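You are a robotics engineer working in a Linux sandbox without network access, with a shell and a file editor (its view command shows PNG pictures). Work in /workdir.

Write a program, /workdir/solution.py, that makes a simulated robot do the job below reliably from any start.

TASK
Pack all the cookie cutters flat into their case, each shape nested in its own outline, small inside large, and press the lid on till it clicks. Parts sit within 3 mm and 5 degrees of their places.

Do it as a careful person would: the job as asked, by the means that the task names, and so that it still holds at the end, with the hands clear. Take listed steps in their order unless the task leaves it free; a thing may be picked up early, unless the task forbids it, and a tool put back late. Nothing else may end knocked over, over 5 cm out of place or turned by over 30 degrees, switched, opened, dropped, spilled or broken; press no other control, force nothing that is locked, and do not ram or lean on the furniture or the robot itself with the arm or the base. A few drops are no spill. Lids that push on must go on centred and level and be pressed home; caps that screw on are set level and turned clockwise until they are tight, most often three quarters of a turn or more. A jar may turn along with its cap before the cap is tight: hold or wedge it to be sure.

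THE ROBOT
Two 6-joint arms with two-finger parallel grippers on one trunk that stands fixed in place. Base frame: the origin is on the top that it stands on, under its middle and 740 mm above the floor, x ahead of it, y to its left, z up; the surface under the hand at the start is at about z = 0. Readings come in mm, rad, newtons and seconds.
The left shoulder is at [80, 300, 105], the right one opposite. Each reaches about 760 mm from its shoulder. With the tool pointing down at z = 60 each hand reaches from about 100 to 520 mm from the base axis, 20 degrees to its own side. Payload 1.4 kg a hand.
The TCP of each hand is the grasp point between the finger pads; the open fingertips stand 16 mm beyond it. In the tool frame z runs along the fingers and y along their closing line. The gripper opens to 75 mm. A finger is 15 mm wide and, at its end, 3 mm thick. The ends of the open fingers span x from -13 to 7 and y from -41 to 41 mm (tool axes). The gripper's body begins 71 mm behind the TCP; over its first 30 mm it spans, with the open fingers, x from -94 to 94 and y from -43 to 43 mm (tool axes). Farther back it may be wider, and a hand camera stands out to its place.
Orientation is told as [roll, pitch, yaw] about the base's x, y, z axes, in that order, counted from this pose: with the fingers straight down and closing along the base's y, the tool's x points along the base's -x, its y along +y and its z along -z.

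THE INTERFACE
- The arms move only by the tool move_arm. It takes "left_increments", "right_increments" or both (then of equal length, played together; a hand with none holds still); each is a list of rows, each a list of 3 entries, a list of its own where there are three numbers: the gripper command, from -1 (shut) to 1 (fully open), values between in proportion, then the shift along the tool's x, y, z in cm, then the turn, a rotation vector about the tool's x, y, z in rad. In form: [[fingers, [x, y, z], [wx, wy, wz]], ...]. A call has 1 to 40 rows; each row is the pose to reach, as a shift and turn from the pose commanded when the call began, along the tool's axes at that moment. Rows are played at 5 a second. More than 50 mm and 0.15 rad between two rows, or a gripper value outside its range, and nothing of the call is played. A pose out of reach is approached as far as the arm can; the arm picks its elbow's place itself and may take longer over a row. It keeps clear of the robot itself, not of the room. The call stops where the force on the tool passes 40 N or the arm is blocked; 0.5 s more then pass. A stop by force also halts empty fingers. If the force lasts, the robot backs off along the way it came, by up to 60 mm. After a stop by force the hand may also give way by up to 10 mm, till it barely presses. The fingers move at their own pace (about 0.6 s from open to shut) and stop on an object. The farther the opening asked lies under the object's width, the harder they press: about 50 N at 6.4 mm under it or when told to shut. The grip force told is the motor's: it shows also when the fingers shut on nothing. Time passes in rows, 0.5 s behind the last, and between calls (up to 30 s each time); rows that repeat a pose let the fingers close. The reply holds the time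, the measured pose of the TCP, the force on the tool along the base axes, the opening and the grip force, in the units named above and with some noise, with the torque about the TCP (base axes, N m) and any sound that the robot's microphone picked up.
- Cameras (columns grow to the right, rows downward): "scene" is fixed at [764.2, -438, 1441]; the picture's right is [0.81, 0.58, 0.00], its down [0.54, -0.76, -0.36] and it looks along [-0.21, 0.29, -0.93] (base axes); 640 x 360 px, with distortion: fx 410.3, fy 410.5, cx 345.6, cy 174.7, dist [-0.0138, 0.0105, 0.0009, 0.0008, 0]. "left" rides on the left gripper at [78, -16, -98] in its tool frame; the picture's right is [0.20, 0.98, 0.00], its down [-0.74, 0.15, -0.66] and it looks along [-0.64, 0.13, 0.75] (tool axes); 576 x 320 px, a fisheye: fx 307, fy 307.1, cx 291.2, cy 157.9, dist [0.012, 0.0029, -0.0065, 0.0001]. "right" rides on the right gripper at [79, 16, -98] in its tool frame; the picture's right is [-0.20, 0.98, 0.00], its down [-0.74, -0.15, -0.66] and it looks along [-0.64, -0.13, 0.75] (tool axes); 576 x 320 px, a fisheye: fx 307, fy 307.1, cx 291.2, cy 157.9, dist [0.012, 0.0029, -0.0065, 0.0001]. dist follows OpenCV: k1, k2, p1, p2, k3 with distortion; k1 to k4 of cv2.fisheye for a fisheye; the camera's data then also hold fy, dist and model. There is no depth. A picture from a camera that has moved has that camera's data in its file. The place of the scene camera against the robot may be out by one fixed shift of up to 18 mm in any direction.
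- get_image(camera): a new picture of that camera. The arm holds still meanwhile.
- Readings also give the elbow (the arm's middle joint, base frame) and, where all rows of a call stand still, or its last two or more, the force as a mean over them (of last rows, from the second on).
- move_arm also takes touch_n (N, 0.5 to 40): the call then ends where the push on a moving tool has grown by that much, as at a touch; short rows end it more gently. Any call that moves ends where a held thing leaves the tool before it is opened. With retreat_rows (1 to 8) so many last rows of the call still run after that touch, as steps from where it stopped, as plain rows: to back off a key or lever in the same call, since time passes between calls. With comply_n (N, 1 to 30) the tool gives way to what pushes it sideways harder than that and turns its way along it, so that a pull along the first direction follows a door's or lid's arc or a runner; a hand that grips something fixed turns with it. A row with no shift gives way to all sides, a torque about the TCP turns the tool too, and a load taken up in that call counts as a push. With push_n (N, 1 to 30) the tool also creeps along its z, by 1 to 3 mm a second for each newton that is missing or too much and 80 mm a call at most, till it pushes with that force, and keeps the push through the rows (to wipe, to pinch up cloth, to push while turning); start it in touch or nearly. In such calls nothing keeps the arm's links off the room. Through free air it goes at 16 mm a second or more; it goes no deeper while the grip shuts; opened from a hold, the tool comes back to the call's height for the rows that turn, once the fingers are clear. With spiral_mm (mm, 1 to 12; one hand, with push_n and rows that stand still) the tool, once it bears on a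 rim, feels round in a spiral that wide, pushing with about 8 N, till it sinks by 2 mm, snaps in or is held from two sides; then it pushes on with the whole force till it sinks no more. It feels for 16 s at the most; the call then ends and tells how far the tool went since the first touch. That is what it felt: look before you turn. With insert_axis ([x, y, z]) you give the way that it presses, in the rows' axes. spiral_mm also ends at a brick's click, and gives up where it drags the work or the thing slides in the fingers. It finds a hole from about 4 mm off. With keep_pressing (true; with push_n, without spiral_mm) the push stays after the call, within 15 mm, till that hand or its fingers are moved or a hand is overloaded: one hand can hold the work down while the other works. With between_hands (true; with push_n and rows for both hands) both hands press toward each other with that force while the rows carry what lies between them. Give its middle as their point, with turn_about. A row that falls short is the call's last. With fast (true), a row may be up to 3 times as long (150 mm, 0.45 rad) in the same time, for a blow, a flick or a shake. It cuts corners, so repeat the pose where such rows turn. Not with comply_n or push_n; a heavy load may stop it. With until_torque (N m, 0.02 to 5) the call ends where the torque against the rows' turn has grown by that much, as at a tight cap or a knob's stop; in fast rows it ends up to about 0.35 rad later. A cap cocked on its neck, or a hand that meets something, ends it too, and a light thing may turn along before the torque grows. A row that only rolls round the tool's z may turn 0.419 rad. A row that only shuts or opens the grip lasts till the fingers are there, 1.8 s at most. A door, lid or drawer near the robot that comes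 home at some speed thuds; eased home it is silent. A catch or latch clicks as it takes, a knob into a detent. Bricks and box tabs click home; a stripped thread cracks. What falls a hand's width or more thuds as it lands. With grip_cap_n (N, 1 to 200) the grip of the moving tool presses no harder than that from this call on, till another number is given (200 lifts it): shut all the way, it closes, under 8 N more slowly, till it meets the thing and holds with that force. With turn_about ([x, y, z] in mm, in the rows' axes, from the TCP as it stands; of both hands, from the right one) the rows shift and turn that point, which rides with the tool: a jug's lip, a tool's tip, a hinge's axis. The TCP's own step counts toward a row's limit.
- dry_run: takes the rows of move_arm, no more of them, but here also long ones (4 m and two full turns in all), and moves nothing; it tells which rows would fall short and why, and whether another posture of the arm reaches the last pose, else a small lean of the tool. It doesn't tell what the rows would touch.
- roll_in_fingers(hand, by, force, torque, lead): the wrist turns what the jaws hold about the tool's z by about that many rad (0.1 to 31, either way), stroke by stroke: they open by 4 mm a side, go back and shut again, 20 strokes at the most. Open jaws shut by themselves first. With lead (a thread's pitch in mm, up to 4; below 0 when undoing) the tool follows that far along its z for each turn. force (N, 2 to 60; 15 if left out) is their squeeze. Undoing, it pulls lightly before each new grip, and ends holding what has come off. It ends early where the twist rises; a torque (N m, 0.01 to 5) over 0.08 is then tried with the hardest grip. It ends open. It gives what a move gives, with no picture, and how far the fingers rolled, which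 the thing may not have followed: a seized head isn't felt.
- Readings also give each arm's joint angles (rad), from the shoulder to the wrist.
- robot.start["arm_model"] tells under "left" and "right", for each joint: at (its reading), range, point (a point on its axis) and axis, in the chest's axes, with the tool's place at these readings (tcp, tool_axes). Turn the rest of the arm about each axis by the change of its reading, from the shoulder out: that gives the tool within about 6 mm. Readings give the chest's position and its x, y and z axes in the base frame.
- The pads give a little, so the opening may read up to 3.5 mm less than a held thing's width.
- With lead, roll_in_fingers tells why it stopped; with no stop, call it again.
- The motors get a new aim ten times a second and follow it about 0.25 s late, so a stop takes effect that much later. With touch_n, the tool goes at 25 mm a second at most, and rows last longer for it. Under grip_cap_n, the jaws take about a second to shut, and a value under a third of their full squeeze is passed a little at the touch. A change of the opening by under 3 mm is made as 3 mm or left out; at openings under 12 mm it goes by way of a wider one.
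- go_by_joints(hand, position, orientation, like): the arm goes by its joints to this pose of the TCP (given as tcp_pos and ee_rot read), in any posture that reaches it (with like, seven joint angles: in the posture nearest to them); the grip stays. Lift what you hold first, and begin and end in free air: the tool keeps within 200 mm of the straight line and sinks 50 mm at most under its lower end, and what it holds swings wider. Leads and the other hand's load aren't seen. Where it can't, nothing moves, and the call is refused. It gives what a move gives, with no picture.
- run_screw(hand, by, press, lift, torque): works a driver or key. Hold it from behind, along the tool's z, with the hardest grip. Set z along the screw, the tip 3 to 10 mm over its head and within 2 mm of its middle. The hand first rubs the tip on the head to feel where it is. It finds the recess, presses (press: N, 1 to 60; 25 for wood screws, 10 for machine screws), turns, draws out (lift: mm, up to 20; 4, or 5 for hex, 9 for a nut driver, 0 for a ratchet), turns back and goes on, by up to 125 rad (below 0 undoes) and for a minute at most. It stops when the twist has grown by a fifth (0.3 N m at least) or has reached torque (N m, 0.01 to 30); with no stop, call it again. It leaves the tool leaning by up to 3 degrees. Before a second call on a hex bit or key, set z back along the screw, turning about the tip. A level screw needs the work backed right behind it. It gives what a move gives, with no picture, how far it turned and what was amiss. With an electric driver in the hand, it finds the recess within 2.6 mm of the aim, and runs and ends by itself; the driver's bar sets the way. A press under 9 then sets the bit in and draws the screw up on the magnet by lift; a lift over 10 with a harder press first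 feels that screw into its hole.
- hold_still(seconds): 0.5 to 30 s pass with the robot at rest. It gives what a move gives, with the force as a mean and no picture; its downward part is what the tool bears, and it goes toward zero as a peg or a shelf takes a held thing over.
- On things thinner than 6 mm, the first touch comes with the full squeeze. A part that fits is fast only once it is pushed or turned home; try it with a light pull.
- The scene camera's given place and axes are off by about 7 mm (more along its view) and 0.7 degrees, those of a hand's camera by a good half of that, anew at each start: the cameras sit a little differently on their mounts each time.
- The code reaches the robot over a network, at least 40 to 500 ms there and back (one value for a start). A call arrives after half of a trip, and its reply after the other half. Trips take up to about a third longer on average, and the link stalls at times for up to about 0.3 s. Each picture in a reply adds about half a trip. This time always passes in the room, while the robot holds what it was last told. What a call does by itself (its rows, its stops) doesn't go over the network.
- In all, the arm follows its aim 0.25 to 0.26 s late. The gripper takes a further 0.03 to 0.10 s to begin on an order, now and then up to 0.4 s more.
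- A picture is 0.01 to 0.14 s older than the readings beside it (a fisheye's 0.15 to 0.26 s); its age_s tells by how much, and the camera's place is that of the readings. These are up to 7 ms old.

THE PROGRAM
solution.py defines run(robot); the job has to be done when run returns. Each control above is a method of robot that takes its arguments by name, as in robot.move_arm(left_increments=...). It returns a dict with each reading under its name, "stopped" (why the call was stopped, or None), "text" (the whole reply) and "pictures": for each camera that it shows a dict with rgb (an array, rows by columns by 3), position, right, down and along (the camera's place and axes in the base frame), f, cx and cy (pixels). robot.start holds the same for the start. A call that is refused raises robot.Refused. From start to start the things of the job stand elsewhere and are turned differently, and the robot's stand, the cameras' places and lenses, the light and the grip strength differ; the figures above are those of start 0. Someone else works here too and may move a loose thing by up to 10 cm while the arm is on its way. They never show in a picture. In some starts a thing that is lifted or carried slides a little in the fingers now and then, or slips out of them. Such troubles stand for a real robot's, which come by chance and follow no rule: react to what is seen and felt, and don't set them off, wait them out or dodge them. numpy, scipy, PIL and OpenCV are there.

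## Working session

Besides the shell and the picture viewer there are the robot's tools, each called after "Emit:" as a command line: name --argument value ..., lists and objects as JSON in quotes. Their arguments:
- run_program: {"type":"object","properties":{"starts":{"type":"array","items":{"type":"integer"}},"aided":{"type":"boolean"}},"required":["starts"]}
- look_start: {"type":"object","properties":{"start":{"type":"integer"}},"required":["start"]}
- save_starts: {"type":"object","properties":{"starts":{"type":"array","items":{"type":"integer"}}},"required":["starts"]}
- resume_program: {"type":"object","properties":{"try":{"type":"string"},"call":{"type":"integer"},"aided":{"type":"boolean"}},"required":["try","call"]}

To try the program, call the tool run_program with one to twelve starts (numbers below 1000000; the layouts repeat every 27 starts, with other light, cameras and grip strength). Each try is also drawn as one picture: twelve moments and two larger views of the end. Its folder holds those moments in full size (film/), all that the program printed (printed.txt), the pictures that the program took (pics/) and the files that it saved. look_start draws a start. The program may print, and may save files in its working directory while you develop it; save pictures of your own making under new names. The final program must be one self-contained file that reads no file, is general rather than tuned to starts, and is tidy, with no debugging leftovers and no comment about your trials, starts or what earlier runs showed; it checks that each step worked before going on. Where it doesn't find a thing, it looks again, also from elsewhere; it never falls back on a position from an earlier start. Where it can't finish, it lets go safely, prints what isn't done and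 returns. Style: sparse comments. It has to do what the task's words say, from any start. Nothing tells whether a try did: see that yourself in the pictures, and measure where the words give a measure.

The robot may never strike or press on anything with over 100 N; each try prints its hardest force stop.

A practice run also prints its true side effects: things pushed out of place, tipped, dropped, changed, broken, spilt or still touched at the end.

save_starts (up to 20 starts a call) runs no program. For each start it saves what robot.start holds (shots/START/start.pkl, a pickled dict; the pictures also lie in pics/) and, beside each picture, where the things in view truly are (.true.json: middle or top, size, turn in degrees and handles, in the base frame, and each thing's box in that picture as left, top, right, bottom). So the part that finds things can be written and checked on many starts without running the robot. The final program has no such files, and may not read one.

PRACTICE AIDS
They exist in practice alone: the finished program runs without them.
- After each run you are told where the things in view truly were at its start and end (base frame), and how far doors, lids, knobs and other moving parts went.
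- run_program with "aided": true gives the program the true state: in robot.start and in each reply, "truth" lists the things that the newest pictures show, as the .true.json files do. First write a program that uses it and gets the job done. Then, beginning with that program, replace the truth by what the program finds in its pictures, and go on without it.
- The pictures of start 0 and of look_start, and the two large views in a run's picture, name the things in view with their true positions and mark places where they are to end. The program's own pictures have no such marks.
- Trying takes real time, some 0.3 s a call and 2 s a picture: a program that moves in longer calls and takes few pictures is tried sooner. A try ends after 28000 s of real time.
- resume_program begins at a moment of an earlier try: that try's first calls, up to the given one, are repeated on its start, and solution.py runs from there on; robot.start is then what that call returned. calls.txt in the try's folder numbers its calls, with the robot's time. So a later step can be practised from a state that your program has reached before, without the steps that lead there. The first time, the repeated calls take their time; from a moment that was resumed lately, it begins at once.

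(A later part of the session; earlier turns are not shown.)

```bash
cd /workdir && cat src/75_pack.py src/80_lid.py src/90_run.py
```

```text
class Packer(Worker):
    """Packs the cutters from the smallest on, each larger one lowered over those in its pocket."""

    def __init__(self, robot):
        super().__init__(robot)
        self.redone = dict.fromkeys(POCKETS, 0)

    def fit_packed(self, view, case, cutter, spread, reaches=(6, 4, 3, 2, 2), shift=np.eye(4)):
        others = [(c.body, case @ c.place) for c in self.table.nests[cutter.shape] if c is not cutter]
        others += self.load_in_view() + [(case_body(), case)]
        return view.fit(cutter.body, case @ cutter.place @ shift, spread, reaches, others)

    def seek_packed(self, view, case, cutter):
        """Fits a cutter that lies flat in its pocket, but may have been pushed."""
        spread = (3, 3, .3, .008, .008, .08)
        fit = self.fit_packed(view, case, cutter, spread)
        shifts = [flat(*xy) for xy in np.r_[circle(4, 6), circle(8, 10)]] + [flat(0, 0, .2), flat(0, 0, -.2)]
        if not fit.good(.72):
            fit = best_fit([fit] + [self.fit_packed(view, case, cutter, spread, shift=T) for T in shifts], 20)
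        return fit

    def see_inner(self, view, case, cutter):
        """Measures a packed cutter that the held one partly hides, the more so the lower it is."""
        high = (inv(case) @ self.sight)[2, 3] > CASE_FLOOR + HEIGHT + 9
        fit = self.seek_packed(view, case, cutter) if high else self.fit_packed(view, case, cutter, (2, 2, .3, .008, .008, .05))
        steady = self.fit_packed(view, case, cutter, (.1, .1, .1, .002, .002, .002), (2, 2))
        log('  nest', cutter.level, high, fit.share, steady.share, fit.count, twist(inv(self.table.seat(cutter.shape)) @ inv(case) @ fit.place) * [1, 1, 1, 1e3, 1e3, 1e3], quiet=True)  #D
        if fit.good(min(max(steady.share + .17, .5), .75), 20):
            cutter.place = levelled(inv(case) @ fit.place, CASE_FLOOR)
        elif high and not steady.good(.3, 10):
            raise Trouble(f'the {cutter} does not show in its pocket')

    def see_pocket(self, seat, over_nest):
        """Where the held cutter has to go: on its seat, or else round the one that stands there."""
        view, cutter, before = self.look(), self.held, self.table.case
        case = self.see_case(view)
        self.see_held(view, case)
        if case is None or gap(before, self.table.case)[0] > 20:
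            raise Trouble('the case is not where it was')
        if over_nest:
            inner = self.table.nests[cutter.shape][-1]
            self.see_inner(view, case, inner)
            turn = wrap(yaw_of(inner.place) - yaw_of(seat), 2 * PI / SYMMETRY[cutter.shape])
            seat = flat(*inner.place[:2, 3], yaw_of(seat) + turn, CASE_FLOOR)
        goal = self.arm.camera() @ case @ seat
        if cutter.shape == 'round':
            goal = goal @ flat(0, 0, yaw_of(inv(goal) @ self.arm.tool() @ self.grasp))
        return goal

    def line_up(self, seat, over_nest, height):
        """Holds the cutter a little above a height, such that the shoulder lowers it onto its goal there."""
        arm, cutter = self.arm, self.held
        lean = np.interp(self.plan.polar(arm.tool()[:2, 3])[1], (170, 300), (.02, .035))
        tolerance = np.array([.55, .55, 2.2, lean, lean, 1 if cutter.shape == 'round' else .022])
        threaded = bool(self.table.nests[cutter.shape]) and not over_nest
        for attempt in range(9):
            goal = raised(self.see_pocket(seat, over_nest), height)
            rise, *turn = arm.miss(self.grasp, goal)[2:5]
            cocked = threaded and norm(turn) > .09
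            stop = arm.swung(goal, max(rise + 1, 4.5) if cocked else np.clip(rise, 4.5, 6))
            miss = arm.miss(self.grasp, stop)
            log('line up', height, rise, miss * [1, 1, 1, 1e3, 1e3, 1e3], norm(miss / tolerance))  #D
            if norm(miss / tolerance / [1, 1, 1.5, 2, 2, 1]) < 1.15 + .15 * attempt and not cocked:
                return goal
            if self.plan.rate(goal @ inv(self.grasp), arm.width, [cutter.shape], 0) == np.inf:
                raise Trouble(f'the {cutter} sits too badly in the fingers')
            if rise < 2.5:
                arm.sink(self.grasp, stop)
            if attempt % 3 == 2:
                arm.anchor()
            if not threaded and (norm(miss[:2]) > 5 or miss[2] > 8 or norm(miss[3:]) > .08):
                self.move([arm.angles(raised(stop, 4) @ inv(self.grasp))], step=8)
            arm.trim(self.grasp, stop, tolerance, 4 + int(max(miss[2], 0) / 6))
        raise Trouble(f'the {cutter} could not be lined up')

    def pass_rim(self, seat, over_nest, rim):
        """Lowers the held cutter past a rim of that height."""
        arm = self.arm
        for _ in range(4):
            goal = self.line_up(seat, over_nest, rim - 1)
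            arm.sink(self.grasp, raised(goal, -min(5.5, rim - 1.5)))
            miss = arm.miss(self.grasp, self.see_pocket(seat, over_nest))
            log('passed', rim, miss * [1, 1, 1, 1e3, 1e3, 1e3])  #D
            if miss[2] + 20 * norm(miss[3:5]) < max(rim - 2, 4) and norm(miss[:2]) < 2.5:
                return
            aside = arm.miss(self.grasp, goal)
            if norm(aside[:2]) > 2 and self.table.nests[self.held.shape]:  # it would hook the inner one on its way up
                arm.trim(self.grasp, raised(goal, aside[2] + 1), np.array([1, 1, 2, .05, .05, 1]), 2)
            arm.sink(self.grasp, raised(goal, 5))
            if over_nest and miss[2] < rim + 2:
                self.move([arm.angles(raised(goal, 25) @ inv(self.grasp))], step=8)
        raise Trouble(f'the {self.held} does not go in')

    def centre_nest(self, seat):
        """Steers the held cutter past its seat, so that its wall pushes a stray one inside it to the middle."""
        cutter = self.held
        inner = max(self.table.nests[cutter.shape], key=lambda c: norm((c.place - seat)[:2, 3]))
        off = (inner.place - seat)[:2, 3]
        if norm(off) > 1.7:
            play = (NEST_STEP - WALL) * (inner.level - cutter.level)
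            log('SHEPHERD', str(inner), off)  #D
            self.line_up(flat(*-unit(off) * (play - .7)) @ seat, False, CASE_RIDGE - CASE_FLOOR + 1)
            inner.place = flat(*-off + .7 * unit(off)) @ inner.place

    def insert(self):
        """Sets the held cutter into its pocket. False if this grip does not allow it."""
        arm, plan, table, cutter = self.arm, self.plan, self.table, self.held
        if arm is not self.main or not table.due(cutter) or tilt_of(self.grasp @ DOWN) > .5 or arm.width < 15:
            return False
        seats = [table.seat(cutter.shape, k) for k in range(SYMMETRY[cutter.shape])]
        costs = [plan.rate_fine(table.case @ seat @ inv(self.grasp), arm.width + 14, [cutter.shape]) for seat in seats]
        for seat in (seats[k] for k in np.argsort(costs)[:8] if costs[k] < np.inf):
            goal = arm.angles(table.case @ seat @ inv(self.grasp))
            path = self.way_to(plan.lifted(goal, HEIGHT + 15), [goal])
            if path:
                break
            plan.shunned.append(self.goal)
        else:
            return False
        self.travel(path)
        if table.nests[cutter.shape]:
            self.pass_rim(seat, True, HEIGHT)
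            self.centre_nest(seat)
        try:
            self.pass_rim(seat, False, CASE_RIDGE - CASE_FLOOR if cutter.level == 0 else 2.5)
        except Trouble:
            miss = arm.miss(self.grasp, table.case @ seat)
            log('LOW trouble', miss)  #D
            if arm.width < self.held_width - 12 or norm(miss[:2]) > 3 or miss[2] > 12:
                raise
        cutter.place = levelled(inv(table.case) @ arm.tool() @ self.grasp, CASE_FLOOR)
        table.nests[cutter.shape].append(cutter)
        self.let_go()
        self.check_nest(cutter.shape, at_hand=True)
        return True

    def off_seat(self, cutter):
        """A packed cutter's distance from its seat in mm, and its turn or lean in degrees."""
        off = inv(self.table.seat(cutter.shape)) @ cutter.place
        turn = wrap(yaw_of(off), 2 * PI / SYMMETRY[cutter.shape]) * (cutter.shape != 'round')
        return norm(off[:3, 3]), np.degrees(max(abs(turn), tilt_of(off), abs(off[2, 3]) / 30))

    def measure_nest(self, view, case, nest):
        """How far each cutter of a nest is off its seat; nan for those that do not show."""
        outer, off = nest[-1], np.full((len(nest), 2), np.nan)
        lying, free = self.seek_packed(view, case, outer), self.fit_packed(view, case, outer, (4, 4, 4, .1, .1, .1))
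        log('CHECK', str(outer), lying.share, free.share, twist(inv(case @ self.table.seat(outer.shape)) @ lying.place)[:2], twist(inv(case @ self.table.seat(outer.shape)) @ free.place)[:5] * [1, 1, 1, 1e3, 1e3])  #D
        if lying.good(max(.62, free.share - .12)):
            outer.place = levelled(inv(case) @ lying.place, CASE_FLOOR)
            off[-1] = self.off_seat(outer)
        elif free.good(.75):
            outer.place = inv(case) @ free.place
            off[-1] = self.off_seat(outer)
        for k, cutter in reversed(list(enumerate(nest[:-1]))):
            fit = self.fit_packed(view, case, cutter, (1.5, 1.5, .3, .008, .008, .03), (4, 3, 2, 2))
            if fit.good(.6, 20):
                cutter.place = levelled(inv(case) @ fit.place, CASE_FLOOR)
                off[k] = self.off_seat(cutter)
        log('  inner', off.ravel())  #D
        return off

    def check_nest(self, shape, at_hand=False):
        """Looks at a nest, from more sides if in doubt, and marks a cutter that has to be set in anew."""
        table, nest, sights = self.table, self.table.nests[shape], []
        limit = np.minimum(np.array([2.3, 3.8]) * (1 + .1 * self.redone[shape]), (2.9, 4.8))
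        if nest[-1].level > 0:  # the next larger cutter will centre this nest
            limit[0] = 4.5
        for attempt in range(-at_hand, 4):
            target = apply(table.case @ table.seat(shape), HEIGHT * UP)
            view = self.go_and_look(target, attempt) if attempt >= 0 else self.look()
            case = self.see_case(view)
            if case is None:
                self.find_case()
                continue
            off = self.measure_nest(view, case, nest)
            if np.isfinite(off[-1]).all():
                sights.append(off)
                bad = np.ma.median(np.ma.masked_invalid(sights), axis=0).filled(0) > limit
                unseen = nest[-1].level == 0 and np.isnan(sights).all(0).any()
                if len(sights) == 3 or not (bad.any() or unseen):
                    break
        if sights and not bad.any():
            return
        self.redone[shape] += 1
        if not sights:
            cutter = table.unpack(shape)
            trouble, cutter.shape = Trouble(f'the {cutter} does not show in its pocket'), None
            raise trouble
        nest[np.argmax(bad[:, 1]) if bad[:, 1].any() else -1].faulty = True
        raise Trouble(f'the {nest[np.argmax(bad.any(1))]} is not on its seat')

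    def find_cutter(self, spot):
        """Looks for the cutter that the table has at a spot. None if there is none."""
        near = spot.place[:2, 3]
        for attempt in range(3):
            view = self.go_and_look(np.r_[near, HEIGHT / 2], attempt)
            cutter = self.spot_cutter(view, spot.level, near, 40 + 40 * attempt)
            if cutter:
                return cutter
        log('PHANTOM', str(spot), near)  #D
        self.table.remove(spot)
        self.table.empty_spots.append(spot)
        self.survey()
        return None

    def search(self, level):
        """Looks all over the table for a cutter, first where the scene picture does not show it bare."""
        table = self.table
        unknown = cv2.blur(np.float32(table.top.top & ~table.top.bare), (61, 61))
        targets = [xy for xy in GRID[::58, ::58].reshape(-1, 2)
                   if table.overhang[cell(xy)] < 30 and self.plan.polar(xy)[1] < 780 and xy[0] > 0]
        for xy in [table.case[:2, 3]] + sorted(targets, key=lambda xy: -unknown[cell(xy)]):
            view = self.go_and_look(np.r_[xy, HEIGHT / 2], len(self.plan.shunned), heights=(150, 200))
            self.spot_cutter(view, level, xy, 130)
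            self.survey()
            spots = [c for c in table.loose if c.level == level]
            if spots:
                return spots
        table.empty_spots.clear()
        raise Trouble(f'a {SIZES[level]} cutter was not found')

    def take(self, spot):
        cutter, plan = spot if spot.shape else self.find_cutter(spot), self.plan
        return cutter is not None and (self.pick(cutter, lambda: plan.picks(cutter, cutter.place), self.see_again)
                                       or self.pick(cutter, lambda: plan.pinches(cutter), self.see_again))

    def fetch(self, spot):
        """Takes a cutter or one that is in its way, with the other arm if need be."""
        cutter = spot if spot.shape else self.find_cutter(spot)
        if cutter is None:
            return
        near = [c for c in self.table.loose if gap(c.place, cutter.place)[0] < c.radius + cutter.radius + 25]
        near.sort(key=lambda c: c.level)
        around = [c for c in near if c.level < cutter.level and norm((c.place - cutter.place)[:2, 3]) < 15]
        if any(self.take(c) for c in dict.fromkeys(around + [cutter] + near) if c in self.table.loose):
            return
        if self.nearer_to_idle(cutter):
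            self.change_arms()
            if self.take(cutter):
                return
        trouble, cutter.shape = Trouble(f'there is no clear way to the {cutter}'), None
        raise trouble

    def next_cutter(self):
        """The cutter to take next: one that lies amiss in the case, else one of the smallest. None if all are in."""
        table = self.table
        strays = [c for c in table.loose if table.covers(c.place[:2, 3]) and table.missing(c.level)]
        if strays:
            return max(strays, key=lambda c: c.place[2, 3])
        for shape, nest in table.nests.items():
            if any(cutter.faulty for cutter in nest):
                return table.unpack(shape)
        for level in (3, 2, 1, 0):
            if table.missing(level):
                spots = [c for c in table.loose if c.level == level] or self.search(level)
                return min(spots, key=lambda c: abs(self.plan.polar(c.place[:2, 3])[1] - 330) - 1000 * bool(c.shape))
        return None

    def stow(self):
        """Packs the held cutter, or else stands it aside for a better grip."""
        cutter, plan = self.held, self.plan
        self.attempts += 1
        if self.attempts > 1:
            self.find_case()
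        if self.attempts > 2 or not self.insert():
            self.set_aside(lambda place: any(grip.cost < 50 for grip in plan.picks(cutter, place)))
            if self.attempts > 1 and self.table.nests[cutter.shape]:
                self.check_nest(cutter.shape)
        self.survey()

    def pack_next(self):
        """Packs one more cutter. True once all are in and have been looked over."""
        if self.held is None:
            if self.arm is not self.main:
                self.change_arms()
            cutter = self.next_cutter()
            if cutter is None:
                for shape in POCKETS:
                    self.check_nest(shape)
                return True
            self.fetch(cutter)
        if self.held is not None:
            self.stow()
        return False

    def pack(self):
        if not any(self.persist(self.pack_next, 10) for _ in range(60)):
            raise Trouble('the cutters did not all go in')


class Closer(Packer):
    """Fetches the lid and presses it on."""

    def __init__(self, robot):
        super().__init__(robot)
        self.clicked = False

    def see_lid(self, lid, view=None, wide=False):
        view, back = view or self.look(), inv(self.arm.camera())
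        start, others = back @ lid.place, [(case_body(), back @ self.table.case)] if lid.place[2, 3] < 8 else []
        fit = view.fit(lid.body, start, (15, 15, 4, .03, .03, .1), ROUGH, others)
        for height, lean in ((0, .08), (17, .2), (CASE_RIM, .2)):
            if fit.good(.7, 50) and not (wide and height == 0):
                break
            starts = [view.slide(lid.body, back @ levelled(lid.place, height) @ flat(0, 0, turn), 60)
                      for turn in np.arange(-5, 6) * .14]
            fit = max([view.fit(lid.body, T, (25, 25, 15, lean, lean, .1), ROUGH, others * (height == 0)) for T in starts] + [fit],
                      key=lambda f: f.count)
        log('lid', fit.share, fit.count, twist(inv(start) @ fit.place) * [1, 1, 1, 1e3, 1e3, 1e3])  #D
        if not fit.good(.55, 50):
            self.table.trust['lid'] = .35
            raise Trouble('the lid is not where it was')
        place = self.arm.camera() @ fit.place
        if tilt_of(place) < .08 and (place[2, 3] < 10 or gap(place, self.table.case)[0] > 200):
            self.arm.learn('thing', fit, wide)
            place = self.arm.camera() @ fit.place
            place = levelled(place, np.clip(place[2, 3], -3, 3))
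        self.table.add(lid, place)

    def find_lid(self):
        table = self.table
        for attempt in range(4):
            if table.lid is not None:
                lid = Lid(table.lid)
                try:
                    self.see_lid(lid, self.go_and_look(apply(lid.place, LID_TOP * UP), attempt, heights=(110, 150, 200)), True)
                    return lid
                except Trouble as trouble:
                    print(f'Looking again: {trouble}.')
            self.stand_back(attempt)
        raise Trouble('the lid was not found')

    def draw_in(self, lid):
        """Pinches the rim of a far lid's knob and slides the lid nearer. False if this arm cannot."""
        arm, plan, home = self.arm, self.plan, self.main.chain.base[:2]
        grip = self.reach(lid, lambda: (g for g in plan.knob_pinches(lid.place)[:8] if plan.lane(lid.place, g, home)),
                          self.see_lid)
        if grip is None:
            return False
        lane = plan.lane(lid.place, grip, home)
        if lane:
            self.shut(lid, grip, 12.)
            arm.follow([arm.angles(T) for T in lane], step=16, free=False)
            self.table.lid = levelled(arm.tool() @ grip.shut)
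            log('dragged', self.table.lid[:2, 3], arm.width, arm.tool()[2, 3] - lane[-1][2, 3])  #D
        self.back_off(grip)
        self.climb()
        return True

    def fetch_lid(self):
        """Ends with the lid in a grip that suits the case."""
        for regrips in range(8):
            if self.held is not None:
                suits = tilt_of(self.grasp @ DOWN) < .38 and self.plan.lid_seats(inv(self.grasp)).min() < np.inf
                if self.attempts < 3 and (suits or regrips > 4):
                    return
                self.set_aside(lambda place: any(grip.cost < 50 for grip in self.plan.knob_grips(place)))
            if self.arm is not self.main:
                self.change_arms()
            lid = self.find_lid()
            if self.pick(lid, lambda: self.plan.knob_grips(lid.place), self.see_lid) or self.draw_in(lid):
                continue
            if self.nearer_to_idle(lid):
                self.change_arms()
                lid = self.find_lid()
                if self.draw_in(lid):
                    continue
            raise Trouble('the lid is out of reach')
        raise Trouble('the lid could not be brought near')

    def sight_case(self, seat):
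        """The held lid hides the case, so this looks at it from either side."""
        arm, plan = self.arm, self.plan
        arm.loosen()
        over, seen = raised(seat, 16) @ inv(self.grasp), 0
        for side in (1, -1):
            shifts = [np.r_[distance * unit_at(side * angle), 0] for distance in (190, 160, 220) for angle in (1.4, 1.1, 1.7, .7)]
            poses = [pose(levelled(over @ DOWN)[:3, :3] @ (shift * [-1, 1, 1])) @ over for shift in shifts]
            if self.go_to_first([T for T in poses if plan.rate(T, arm.width) < 4]):
                view = self.look()
                self.see_held(view)
                seen += self.see_case(view, wide=True) is not None
        if not seen:
            raise Trouble('the case is not where it was')

    def seat_lid(self, attempt):
        """Hooks a lowered corner of the lid over the case, draws it against the walls and levels the lid."""
        arm, plan, table = self.arm, self.plan, self.table
        turns = [flat(0, 0, k * PI / 2, CASE_RIM) for k in range(4)]
        margins = np.array([arm.margin(table.case @ T @ inv(self.grasp)) for T in turns])
        turn = turns[np.argmin(np.minimum(plan.lid_seats(inv(self.grasp)), 99 - margins))]
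        self.sight_case(table.case @ turn)
        seat = table.case @ turn
        ways = [np.r_[unit_at(PI / 4 + corner * PI / 2), 0] for corner in attempt + np.arange(4)]
        way = max(ways, key=lambda way: min(plan.clearance(arm.angles(seat @ pose(12 * way) @ inv(self.grasp))), 15))

        def lid_at(out, height, lean):
            return seat @ pose(out * way + height * UP, lean * np.cross(UP, way))

        if not self.go_to_first([lid_at(9, 20, .06) @ inv(self.grasp)]):
            raise Trouble('there is no clear way to the case')
        self.see_held(self.look())
        self.move([arm.angles(lid_at(9, 6, .06) @ inv(self.grasp))], step=8)
        tolerance = np.array([1.2, 1.2, 1, .012, .012, .006])
        for goal in (lid_at(9, 1.5, .06), lid_at(2, 1.5, .06)):
            arm.trim(self.grasp, goal, tolerance)
            log('seat', arm.miss(self.grasp, goal) * [1, 1, 1, 1e3, 1e3, 1e3])  #D
        for goal in (lid_at(-4, 1, .06), lid_at(-4, -3, .03), lid_at(-2, -8, 0)):
            self.move([arm.angles(goal @ inv(self.grasp))], step=4, free=False)
            log('seat', arm.miss(self.grasp, seat) * [1, 1, 1, 1e3, 1e3, 1e3])  #D
        return seat

    def press_lid(self, seat):
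        """Settles the lid with a wiggle, then presses harder and harder till it clicks."""
        arm = self.arm

        def press(q, force, step):
            order = arm.pressed(q, force)
            arm.play(arm.spaced([arm.aim, order], step, False) + [order])
            log('press', force, arm.miss(self.grasp, seat) * [1, 1, 1, 1e3, 1e3, 1e3], arm.reply[arm.side + '_force'], arm.heard)  #D
            self.clicked = 'snap' in arm.heard or 'click' in arm.heard

        arm.heard, rest = '', arm.angles(raised(seat, -8) @ inv(self.grasp))
        for turn in (0, .03, -.03, 0):
            press(rest + [0, 0, 0, 0, 0, turn], 5, 6)
        seated, rest = arm.miss(self.grasp, seat)[2] < -6.5, arm.q
        for force in (14, 20, 26, 32, 38, 46, 56):
            if seated and not self.clicked and arm.width > 20:
                press(rest, force, 9)
        arm.play(arm.spaced([arm.aim, arm.q], 14, False))
        if not self.clicked:
            raise Trouble('the lid did not click' if seated else 'the lid did not settle on the case')

    def close(self):
        if not self.clicked:
            self.fetch_lid()
            self.attempts += 1
            self.press_lid(self.seat_lid(len(self.plan.shunned)))
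        if self.held is not None:
            self.let_go(50)
        self.climb()
        lid = Lid(raised(self.table.case, CASE_RIM - 11))
        self.see_lid(lid, self.go_and_look(apply(lid.place, LID_TOP * UP), len(self.plan.shunned), heights=(150, 200)))
        log('END', twist(inv(self.table.case) @ lid.place))  #D
        if gap(lid.place, self.table.case)[0] > 45 or tilt_of(lid.place) > .06:
            raise Trouble('the lid does not lie level on the case')


def run(robot):
    job = Closer(robot)
    try:
        job.persist(job.prepare, 3)
        job.pack()
        job.persist(job.close, 12)
        print('The cutters are packed and the lid has clicked shut.')
    except Trouble as trouble:
        job.let_go_safely()
        left = [f'{SIZES[level]} {shape}' for level in range(4) for shape in job.table.missing(level)]
        print(f'Not done, as {trouble}. Not packed: {", ".join(left) or "none"}.',
              'The lid has clicked.' if job.clicked else 'The lid is not on.')
```

```bash
cd /workdir && cat src/40_kin.py src/50_arm.py src/60_table.py
```

```text
# ---------------------------------------------------------------- the arms

SHOULDER, UPPER_ARM, FOREARM, FOREARM_BEND, WRIST = 20., 264., 252.2, .2402, 73.9
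TCP = np.array([44.1, 0., 166.3])
DOWN = pose(turn=(0, PI, 0))
BY_BASE, BY_SHOULDER, BY_WRIST = np.eye(6)[[0, 1, 3]]


class Chain:
    """Kinematics of an arm, with the joints of both arms counted like those of the right one."""

    def __init__(self, start, side):
        model = start['arm_model'][side]
        self.base = np.array(start['chest position']) + np.r_[model['point'][0][:2], model['point'][1][2]]
        limits = np.array(model['range'])[[0, 1, 3, 4, 5, 6]] - np.array([0, 0, 0, 0, PI / 2, 0])[:, None]
        if side == 'left':
            limits[0] = -limits[0, ::-1]
        self.low, self.high = limits.T
        self.low[2] = FOREARM_BEND + .1

    def joints(self, q):
        """Places of the elbow, the wrist's first joint and its middle."""
        a = np.array([q[1], q[1] + q[2] - FOREARM_BEND, q[1] + q[2] + q[3]])
        links = np.array([UPPER_ARM, FOREARM, WRIST])
        r = SHOULDER + np.cumsum(links * np.sin(a))
        return self.base + np.c_[r * np.cos(q[0]), r * np.sin(q[0]), np.cumsum(links * np.cos(a))]

    def loads(self, q):
        """Measures of the weight that hangs on the shoulder, the elbow and the wrist."""
        elbow, wrist, hand = norm((self.joints(q) - self.base)[:, :2]) * np.r_[np.sign(q[1] + .08), 1, 1]
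        hand += 55 * np.sin(q[1] + q[2] + q[3])
        return np.array([hand + .8 * wrist + 1.2 * elbow, hand + .8 * wrist - 1.8 * elbow, hand - wrist]) / 1000

    def forward(self, q):
        T = (pose(self.joints(q)[2], (0, 0, q[0])) @ pose(turn=(0, q[1] + q[2] + q[3], 0))
             @ pose(turn=(q[4], 0, 0)) @ pose(turn=(0, 0, q[5])))
        T[:3, 3] += T[:3, :3] @ TCP
        return T

    def inverse(self, T):
        """Joint angles for a pose; the elbow stays just short of straight where it is too far."""
        w = apply(T, -TCP) - self.base
        swing = np.arctan2(w[1], w[0])
        M = flat(0, 0, -swing)[:3, :3] @ T[:3, :3]
        pitch = np.arctan2(M[0, 2], M[2, 2]) % (2 * PI)
        r, z = np.hypot(*w[:2]) - SHOULDER - WRIST * np.sin(pitch), w[2] - WRIST * np.cos(pitch)
        bend = np.arccos(np.clip((r * r + z * z - UPPER_ARM ** 2 - FOREARM ** 2) / (2 * UPPER_ARM * FOREARM), -1, .989))
        lift = np.arctan2(r, z) - np.arctan2(FOREARM * np.sin(bend), UPPER_ARM + FOREARM * np.cos(bend))
        return np.array([swing, lift, bend + FOREARM_BEND, pitch - lift - bend - FOREARM_BEND,
                         -np.arcsin(np.clip(M[1, 2], -1, 1)), np.arctan2(M[1, 0], M[1, 1])])

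    def jacobian(self, q):
        """Shift and turn of the tool, in its own axes, for each joint."""
        back = inv(self.forward(q))
        return np.array([twist(back @ self.forward(q + 1e-5 * e)) for e in np.eye(6)]).T / 1e-5

    def margin(self, q):
        """How far the joints stay from their ends and the elbow from straight."""
        return min((q - self.low).min(), (self.high - q).min(), (q[2] - FOREARM_BEND - .12) / 2)


def read_pose(reply, side):
    T = pose(reply[side + '_tcp_pos'])
    T[:3, :3] = Rotation.from_euler('xyz', reply[side + '_ee_rot']).as_matrix() @ DOWN[:3, :3]
    return T


class Joints:
    """Drives an arm by its joint angles, allowing for the friction and the play of its gears."""

    PLAY = np.array([2.6, 0, 0, 0, 0, 0]) / 1000
    GAIN = np.array([.6, .8, 1.1, .45, .4, .6])
    STICK = np.array([[5, 23, 15, 12, 14, 16], [5, 29, 24, 11, 14, 16]]) / 1000
    SCATTER = np.array([2.5, 3., 2.8, 1.2, 1.5, 2.5]) / 1000
    STIFFNESS = np.array([80, 80, 80, 12, 10, 10]) * 1000

    def __init__(self, robot, side):
        self.robot, self.side, self.chain = robot, side, Chain(robot.start, side)
        self.drag = np.array([[4, 14, 9, 9, 8, 8], [4, 17, 17, 9, 8, 8]]) / 1000
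        self.stick = self.STICK.copy()
        self.opening, self.q, self.heard = 75., np.zeros(6), ''
        self.read(robot.start)
        self.aim, self.sure = self.motor, False

    def read(self, reply):
        q = np.array(reply[self.side + '_joint angles'])[[0, 1, 3, 4, 5, 6]] - [0, 0, 0, 0, PI / 2, 0]
        if self.side == 'left':
            q *= [-1, 1, 1, 1, -1, -1]
        weight = np.array([10, 10, 10, 1500, 1500, 1500])
        J = self.chain.jacobian(q) * weight[:, None]
        miss = twist(inv(self.chain.forward(q)) @ read_pose(reply, self.side)) * weight
        self.motor = q + np.linalg.solve(J.T @ J + 2000 ** 2 * np.eye(6), J.T @ miss)
        self.q = np.clip(self.q, self.motor - self.PLAY, self.motor + self.PLAY)
        self.width = reply[self.side + '_finger_gap']
        self.heard += ' '.join(line for line in reply.get('text', '').splitlines() if 'heard' in line)
        self.reply = reply

    def balls(self, q):
        """Centres and radii of balls that enclose the arm."""
        hand = apply(self.chain.forward(q), [[-35, 0, -95], [0, 0, 0], [80, 0, -105]])
        line = np.vstack([self.chain.base * [1, 1, 0], self.chain.base, self.chain.joints(q), hand])
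        line = np.c_[line, (35, 40, 42, 40, 45, 60, 40, 30)]
        return (line[:-1] + np.linspace(0, 1, 7)[:, None, None] * np.diff(line, axis=0)).reshape(-1, 4)

    def jump(self, q):
        """Goes to joint angles by the robot's own way. This absolute order makes the commanded pose known."""
        T = self.chain.forward(q)
        angles = Rotation.from_matrix((T @ DOWN)[:3, :3]).as_euler('xyz')
        try:
            self.read(self.robot.go_by_joints(hand=self.side, position=T[:3, 3].tolist(), orientation=angles.tolist(),
                                              like=list(self.reply[self.side + '_joint angles'])))
        except self.robot.Refused:
            log('ANCHOR refused')  #D
            return
        self.aim, self.sure = (self.motor, False) if self.reply['stopped'] else (q, True)

    def anchor(self):
        self.jump(np.clip(self.motor, self.chain.low + [.03, .03, .05, .03, .03, .03], self.chain.high - .03))
        self.doubt_friction(.01)

    def doubt_friction(self, limit):
        """Forgets what a touch may have added to the learned friction."""
        self.stick = np.clip(self.stick, self.STICK - limit, self.STICK + limit)

    def rows(self, path):
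        back, rows, turn = inv(self.chain.forward(self.aim)), [], np.zeros(3)
        for q in path:
            d = twist(back @ self.chain.forward(q))
            turn = min(d[3:], d[3:] - 2 * PI * unit(d[3:]), key=lambda w: norm(w - turn))
            rows.append([self.opening / 37.5 - 1, (d[:3] / 10).tolist(), turn.tolist()])
        return {self.side + '_increments': rows}

    def objection(self, path):
        """What the robot has against a path: None, or 'way', or 'end' if its last pose is at fault."""
        orders = self.in_range(self.orders(path, 38.)[0])
        text = self.robot.dry_run(**self.rows(orders[::-((len(orders) - 1) // 40 + 1)][::-1]))['text']
        log('dry', text[:200], quiet=True) if 'short' in text else 0  #D
        return None if 'short' not in text else 'end' if 'no clear posture' in text else 'way'

    def in_range(self, path):
        return np.clip(path, self.chain.low + .002, self.chain.high - .002)

    def play(self, path, **options):
        """Plays joint angles as rows and tells whether they ran to their end."""
        for k in range(0, len(path), 24):
            part = self.in_range(path[k:k + 24])
            self.read(self.robot.move_arm(**self.rows(part), **options))
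            self.aim = part[-1]
            if self.reply['stopped'] or 'out of reach' in self.reply['text'] or 'short' in self.reply['text']:
                log('STOP', self.reply['text'].split('_elbow')[-1].replace('\n', ' ')[:400])  #D
                self.aim, self.sure = self.motor, False
                return False
        return True

    def grip(self, opening, **options):
        self.opening = min(opening, 75.)
        self.play([self.aim], **options)

    def spaced(self, path, step, careful=True):
        """The path after its first point, cut into rows of at most step mm."""
        fine = [a + (b - a) * k / 4 for a, b in zip(path, path[1:]) for k in range(4)] + path[-1:]
        poses = [self.chain.forward(q) for q in fine]
        sizes = [max(np.multiply(gap(A, B), (1, 330))) for A, B in zip(poses, poses[1:])]
        # Quick moves of a stretched arm read as a large force.
        sizes = np.maximum(sizes, [np.abs(b - a)[1:3].max() * 300 / max(a[2] - FOREARM_BEND, .15) * careful
                                   for a, b in zip(fine, fine[1:])])
        length = np.r_[0, np.cumsum(sizes) + 1e-6 * np.arange(1, len(fine))]
        marks = np.linspace(0, length[-1], int(length[-1] / step) + 2)[1:]
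        return list(np.array([np.interp(marks, length, column) for column in np.array(fine).T]).T)

    def friction(self, table, way, q):
        """How far an order has to lead each joint that goes that way. The shoulder's friction grows with its load."""
        return way * table[(way < 0).astype(int), range(6)] * [1, 1.25 * self.chain.loads(q)[0] + .25, 1, 1, 1, 1]

    def orders(self, path, step):
        """Rows that lead each joint along a path by its friction, with the joints' last ways and changes."""
        link, way, legs = self.q, np.zeros(6), [[self.aim]]
        for q in path:
            change = q - link
            if (change * way < -.002)[1:3].any():  # a heavy joint has to arrive before it turns back
                legs.append(legs[-1][-1:])
            way = np.where(np.abs(change) > .002, np.sign(change), way)
            link = np.where(np.abs(change) > .002, q, link)
            legs[-1].append(q + self.friction(self.drag, way, q) + way * self.PLAY)
        return [q for leg in legs for q in self.spaced(leg, step) + leg[-1:] * 2], way, change

    def follow(self, path, step=38., free=True, **options):
        """Runs through joint angles and, in free air, learns the joints' friction from where they stop."""
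        orders, way, change = self.orders(path, step)
        self.q = self.q - 10 * way
        done = self.play(orders, **options)
        log('follow', (self.q - path[-1]) * 1000, way.astype(int), quiet=True)  #D
        if done and free:
            short = (path[-1] - self.q) * way * (np.abs(change) > .008)
            self.drag[(way < 0).astype(int), range(6)] += np.clip(.3 * short, -.003, .003)
        return done

    def pressed(self, q, force):
        """The order that makes the tool bear down with that force where it rests at q."""
        return q - force * self.chain.jacobian(q)[:3].T @ self.chain.forward(q)[2, :3] / self.STIFFNESS

    def nudge(self, change, free=True):
        """Shifts joints by small angles with one pulse just past their static friction."""
        before, sign, way, joint = self.motor, np.sign(change), (change < 0).astype(int), np.arange(6)
        turn = np.where(change != 0, self.q + change + sign * self.PLAY - before, 0)
        peak, end = before + self.friction(self.stick, sign, before) + turn / self.GAIN, before + turn
        if not self.play(self.spaced([self.aim, peak], 46., False) + self.spaced([peak, end], 46., False) + [end]):
            raise Trouble('the arm was stopped')
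        short = (end - self.motor) * sign * free
        log('nudge', turn * 1000, (self.motor - before) * 1000, self.stick[way, joint] * abs(sign) * 1000, quiet=True)  #D
        self.stick[way, joint] = np.clip(self.stick[way, joint] + np.clip(.6 * short / self.GAIN, -.006, .005), 0, .06)

    def best_nudge(self, J, miss):
        """The joint shifts that best undo a weighted miss, given that each shift scatters."""
        best, least, size = np.zeros(6), dot(miss, miss), dot(J.T, J.T)
        for used in itertools.product((False, True), repeat=6):
            used = np.array(used)
            if used.any() and not (used[2] and self.q[2] < FOREARM_BEND + .45):  # a stretched elbow jumps
                A, change = J[:, used], np.zeros(6)
                change[used] = np.linalg.solve(A.T @ A + np.diag(.012 * size[used] + 1), A.T @ miss)
                cost = norm(J @ change - miss) ** 2 + dot(size, used * self.SCATTER ** 2 + .012 * change ** 2)
                if cost < least:
                    best, least = change, cost
        return best


FINGER = np.array([[16, -7.1, 5.5, 2.1], [-15.2, -30, 8, 6.2], [-49.8, -47, 8.3, 20.5], [-63.7, -64, 9.7, 24]])


def finger_solids(side, width):
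    """A finger as three wedges, in the tool's frame."""
    cuts = np.array([[[x, side * (width / 2 + .8 + y), z] for x in (back, front) for y in (0, thick)]
                     for z, back, front, thick in FINGER])
    return np.concatenate([cuts[:-1], cuts[1:]], axis=1)


class Arm(Joints):
    """An arm that learns from its camera how its true pose differs from the readings.

    The state of the Kalman filter: joint offsets (6), sag under load (3), the
    camera's seat (6), and x, y, yaw of the case (3) and of one other thing (3).
    """

    SLOT = {'case': slice(15, 18), 'thing': slice(18, 21)}

    def __init__(self, robot, side):
        super().__init__(robot, side)
        self.state = np.r_[np.zeros(6), .018, -.03, .03, np.zeros(12)]
        self.cover = np.diag(np.r_[.002, [.04] * 5, .012, .025, .03, [4.] * 3, [.007] * 3, [1e3] * 6] ** 2)
        self.seat, self.seated = pose((79, 16 if side == 'right' else -16, -98)), False
        self.last_look = self.q

    def offsets(self, q, state):
        return state[:6] + np.r_[0, state[6:9] * (self.chain.loads(q) - [.6, .35, 0]), 0, 0]

    def tool(self, q=None, state=None):
        q, state = self.q if q is None else q, self.state if state is None else state
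        return self.chain.forward(q + self.offsets(q, state))

    def mount(self, state=None):
        state = self.state if state is None else state
        return pose(state[9:12], state[12:15]) @ self.seat

    def camera(self):
        return self.tool() @ self.mount()

    def angles(self, T):
        """The readings at which the tool truly has pose T."""
        q = self.chain.inverse(T)
        return q - self.offsets(q - self.state[:6], self.state)

    def margin(self, T):
        """How far the joints stay from their ends at pose T, both truly and as they read."""
        return min(self.chain.margin(self.angles(T)), (self.chain.inverse(T)[2] - FOREARM_BEND - .1) / 2)

    def loosen(self):
        """Allows for a change of the joints' offsets, as under a new load."""
        self.cover[:6, :6] += np.diag([.002, .008, .008, .012, .008, .008]) ** 2

    def look(self, empty):
        """A picture of the hand's camera, with the gripper marked as blocking it."""
        view = View(self.robot.get_image(camera=self.side)['pictures'][self.side])
        if not self.seated:
            self.seat, self.seated = inv(read_pose(self.reply, self.side)) @ view.told, True
        moved, self.last_look = np.abs(self.q - self.last_look).sum(), self.q
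        self.cover[:12, :12] += np.diag([.002] * 6 + [0] * 3 + [.25] * 3) ** 2 * moved
        if empty and self.width > 12:
            for side in (-1, 1):
                self.find_fingertip(view, finger_solids(side, self.width))
        solids = np.vstack([finger_solids(side, self.width) for side in (-1, 1)])
        mask = view.paint(apply(inv(self.mount()), solids))
        mask[PALM_ROW + 3:, 100:480] = 1
        view.blocked = cv2.dilate(mask, np.ones((7, 7), np.uint8)).astype(np.float32)
        view.mount, view.slot = self.mount(), (self.width / 2 + 2) * (self.width > 28)
        return view

    def correct(self, predict, noise, gate):
        """One iterated Kalman step; predict gives the miss for a state."""
        state = self.state
        for _ in range(3):
            miss = predict(state)
            J = np.array([predict(state + 1e-5 * e) - miss for e in np.eye(len(state))]).T / 1e-5
            S = J @ self.cover @ J.T + noise(J)
            miss = miss + J @ (self.state - state)
            K = np.linalg.solve(S, J @ self.cover).T
            state = self.state - K @ miss
        if miss @ np.linalg.solve(S, miss) > gate ** 2:
            return False
        self.state, self.cover = state, self.cover - K @ S @ K.T
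        return True

    def find_fingertip(self, view, solids):
        """Learns the camera's seat, which changes a little with the posture, from where a fingertip shows."""
        def pixel(state):
            return view.pixel(apply(inv(self.mount(state)), solids[0, :4].mean(0)))

        tip = pixel(self.state)
        u, v = (tip - [20, 16]).astype(int)
        shape = view.paint(apply(inv(self.mount()), solids), (u, v), (40, 44), 8).astype(np.float32)
        shape = cv2.GaussianBlur(cv2.resize(shape, (40, 44), interpolation=cv2.INTER_AREA), (0, 0), .7)
        window = cv2.GaussianBlur(view.rgb[v - 26:v + 70, u - 26:u + 66].max(2), (0, 0), .7)
        edge, slope = np.dstack(np.gradient(-shape)), np.dstack(np.gradient(window))
        slope /= np.sqrt(cv2.dilate(dot(slope, slope), np.ones((5, 5))) + 9)[..., None]
        score = cv2.matchTemplate(slope, edge, cv2.TM_CCORR) * norm(edge).max() / dot(edge, edge).sum()
        _, best, _, at = cv2.minMaxLoc(cv2.resize(score, None, fx=10, fy=10, interpolation=cv2.INTER_CUBIC))
        seen = tip + (np.array(at) + .5) / 10 - 26.5
        took = best > .92 and self.correct(lambda state: pixel(state) - seen, lambda J: np.eye(2) * .7 ** 2, 4)  #D
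        log('tip', best, seen - tip, took, self.state[9:12], quiet=True)  #D
        return  #D
        if best > .92:
            self.correct(lambda state: pixel(state) - seen, lambda J: np.eye(2) * .7 ** 2, 4)

    def place_of(self, slot, state=None):
        return flat(*(self.state if state is None else state)[self.SLOT[slot]])

    def learn(self, slot, fit, fresh=False):
        """Takes in the sight of a thing that stands flat on the table, and tells where it is."""
        def miss(state):
            return twist(inv(fit.place) @ inv(self.tool(self.q, state) @ self.mount(state)) @ self.place_of(slot, state))

        def noise(J):
            play = J[:, :6] * np.array([3, 1, 1, 1.5, 2, 2]) / 1000
            floor = np.array([.3, .3, .6, .006, .006, .004]) ** 2
            return 3 * np.linalg.inv(fit.information) + np.diag(floor) + play @ play.T

        part = self.SLOT[slot]
        self.cover[part, part] += np.diag([1, 1, .02]) ** 2 * (slot == 'thing')
        if fresh or not self.correct(miss, noise, 6):
            T = self.camera() @ fit.place
            self.state[part] = T[0, 3], T[1, 3], yaw_of(T)
            self.cover[part] = self.cover[:, part] = 0
            self.cover[part, part] = np.diag([100., 100., .3]) ** 2
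            self.correct(miss, noise, 6)
        return self.place_of(slot)

    def miss(self, point, goal, q=None):
        """How a frame that rides on the tool lies off a goal, along and about the goal's axes."""
        return twist(inv(goal) @ self.tool(q) @ point)

    def turns_for(self, point, goal, shift):
        """The turns of the base, the shoulder and the wrist that shift such a frame along the goal's axes."""
        joints = np.array([BY_BASE, BY_SHOULDER, BY_WRIST])
        J = np.array([self.miss(point, goal, self.q + 1e-5 * e) - self.miss(point, goal) for e in joints]).T / 1e-5
        return np.linalg.solve(J[:3], shift) @ joints

    def trim(self, point, goal, tolerance, tries=4):
        """Nudges on till the readings have the frame within the tolerance of the goal."""
        for _ in range(tries):
            now = self.miss(point, goal)
            if norm(now / tolerance) < 1:
                break
            J = np.array([self.miss(point, goal, self.q + 1e-5 * e) - now for e in np.eye(6)]).T / 1e-5
            now[2] = np.clip(now[2], -7, 7)
            change = self.best_nudge(J / np.c_[tolerance], -now / tolerance)
            if not change.any():
                break
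            self.nudge(change * min(1, .04 / np.abs(change).max()))

    def shoulder_turn(self, T, drop):
        """The change of the joints that lowers pose T by the shoulder. Near the arm's foot the wrist keeps the way steep."""
        reach = norm(T[:2, 3] - self.chain.base[:2]) - SHOULDER
        if reach < 240:
            return self.turns_for(inv(self.tool()) @ T, pose(T[:3, 3]), (0, 0, -drop)) * (BY_SHOULDER + BY_WRIST)
        return BY_SHOULDER * drop / reach

    def swung(self, T, rise):
        return self.tool(self.q - self.shoulder_turn(T, rise)) @ inv(self.tool()) @ T

    def sink(self, point, goal):
        """Brings a frame to the goal's height by the shoulder, in short steps, unless it is pushed aside."""
        start, way = self.q, self.shoulder_turn(goal, 1.)
        self.doubt_friction(.005)
        for attempt in range(6):
            miss, on_course = self.miss(point, goal), start + way * (self.q - start)[1] / way[1]
            if abs(miss[2]) < 1.2 or miss[2] > 0 and norm((miss - self.miss(point, goal, on_course))[:2]) > 1.5:
                break
            self.nudge(way * min(miss[2], 3. if way[3] else 4.) + (on_course - self.q) * (way != 0), free=attempt == 0)

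# ---------------------------------------------------------------- the scene picture

CELL = 3.
GRID = np.stack(np.meshgrid(np.arange(-420, 1020, CELL), np.arange(-900, 900, CELL), indexing='ij'), -1)


def disc(size):
    return cv2.getStructuringElement(cv2.MORPH_ELLIPSE, (int(size / CELL) | 1,) * 2)


def morph(mask, operation, size):
    return cv2.morphologyEx(mask.astype(np.uint8), operation, disc(size)) > 0


def ring_mean(image, inner, outer):
    span = np.arange(-(outer // CELL), outer // CELL + 1) * CELL
    radius = np.hypot(span, span[:, None])
    kernel = ((radius >= inner) & (radius <= outer)).astype(np.float32)
    return cv2.filter2D(image.astype(np.float32), -1, kernel / kernel.sum())


def blobs(mask):
    count, labels = cv2.connectedComponents(mask.astype(np.uint8))
    return [labels == k for k in range(1, count)]


def convex(mask):
    hull = cv2.convexHull(cv2.findNonZero(np.uint8(mask)))
    return cv2.fillConvexPoly(np.zeros(mask.shape, np.uint8), hull, 1) > 0


def in_square(xy, place, half):
    return np.abs((xy - place[:2, 3]) @ place[:2, :2]).max(-1) < half


def cell(xy):
    return tuple(np.moveaxis(np.clip((xy - GRID[0, 0]) / CELL + .5, 0, np.array(GRID.shape[:2]) - 1).astype(int), -1, 0))


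class TopView:
    """The scene picture seen from straight above, sorted by colour against the table's own."""

    def __init__(self, view, camera, balls):
        X = apply(inv(camera), np.dstack([GRID, GRID[..., 0] * 0 + HEIGHT / 2]))
        uv = view.pixel(X)
        shown = view.inside(uv) & (X[..., 2] > 0)
        logs = np.log(cv2.remap(view.rgb, uv.astype(np.float32), None, cv2.INTER_LINEAR) + 10)
        tones = np.dstack([logs[..., 0] - logs[..., 1], logs[..., 1], logs[..., 2] - logs[..., 1]])
        front = shown & (np.abs(GRID - [330, 0]) < [270, 420]).all(-1)
        front &= tones @ [2, 0, 1] < np.percentile(tones[front] @ [2, 0, 1], 55)
        tones -= np.median(tones[front], axis=0)
        plain = shown & (np.abs(tones[..., 0]) < .11) & (np.abs(tones[..., 2]) < .15)
        main = morph(morph(plain & (tones[..., 0] < .085), cv2.MORPH_OPEN, 30), cv2.MORPH_CLOSE, 110)
        self.top = convex(max(blobs(main), key=np.sum))
        weight = (plain & self.top).astype(np.float32)[..., None] + 1e-4
        tones -= cv2.blur(tones * weight, (51, 51)) / cv2.blur(weight, (51, 51))[..., None]
        red, light, blue = np.moveaxis(tones * shown[..., None], -1, 0)
        self.bare = shown & self.top & (np.abs(red) < .08) & (np.abs(blue) < .1) & (np.abs(light + .1) < .3)
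        self.light, self.shown = light, shown
        self.inks = {'red': ramp(red, .15, .35) * ramp(blue, -.12, 0) * ramp(red - blue, .05, .15),
                     'yellow': ramp(-blue, .08, .25) * ramp(red, .03, .12),
                     'blue': ramp(blue, .12, .3) * ramp(-red, -.15, -.05)}
        self.hidden = np.zeros(main.shape, np.uint8)
        eye = camera[:3, 3]
        for x, y, z, radius in balls:
            scale = eye[2] / (eye[2] - z)
            at = (eye[:2] + ([x, y] - eye[:2]) * scale - GRID[0, 0]) / CELL
            cv2.circle(self.hidden, (int(at[1]), int(at[0])), int((radius * scale + 10) / CELL), 1, -1)
        self.hidden = (self.hidden > 0) | ~shown
        self.lid = self.find_square(ramp(red, .3, .5), LID_HALF)
        self.case = self.find_square(ramp(light + 2 * red, .12, .3) * ramp(-red, -.55, -.4), CASE_HALF)

    def find_square(self, ink, half):
        """The pose of the square of that size that the ink fills best, and how well it does."""
        ink = np.where(self.hidden, .3, ink * self.top).astype(np.float32)
        span = np.arange(-54, 55) * CELL
        local, best = np.stack(np.meshgrid(span, span, indexing='ij'), -1), (None, 0.)
        for yaw in np.arange(0, PI / 2, PI / 48):
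            size = np.abs(local @ flat(0, 0, yaw)[:2, :2]).max(-1) - half
            inside, outside = size < 0, (size >= 0) & (size < 18)
            score = cv2.filter2D(ink, -1, np.float32(inside / inside.sum() - .6 * outside / outside.sum()))
            if score.max() > best[1]:
                best = flat(*GRID.reshape(-1, 2)[score.argmax()], yaw), score.max()
        return best

    def cutters(self, covered):
        """Level and place of each ring outside the covered area. A white one shows as a pale rim about a shaded inside."""
        for (place, share), half in ((self.lid, LID_HALF), (self.case, CASE_HALF)):
            if share > .5:
                covered = covered | in_square(GRID, place, half + 12)
        around, rim, found = ring_mean(self.bare, 40, 52), ring_mean(self.light, 14, 21), []
        free = morph(self.top, cv2.MORPH_ERODE, 50) & ~covered & ~self.hidden & (around > .3)
        for level, colour in enumerate(COLOURS):
            if colour == 'white':
                score = cv2.GaussianBlur(rim - ring_mean(self.light, 0, 8), (0, 0), 1)
                ok = (score > .45) & (rim > -.15) & (around > .6)
            else:
                ink = self.inks[colour] * ~covered
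                score = ring_mean(ink, 0, 36 - 4 * level) - ring_mean(ink, 42 - 4 * level, 54 - 4 * level)
                score = cv2.GaussianBlur(score, (0, 0), 2)
                ok = score > .13
            ok &= free & (score == cv2.dilate(score, disc(80)))
            found += [(level, xy) for xy in GRID[ok] if all(norm(xy - other) > 40 for _, other in found)]
        return found
```

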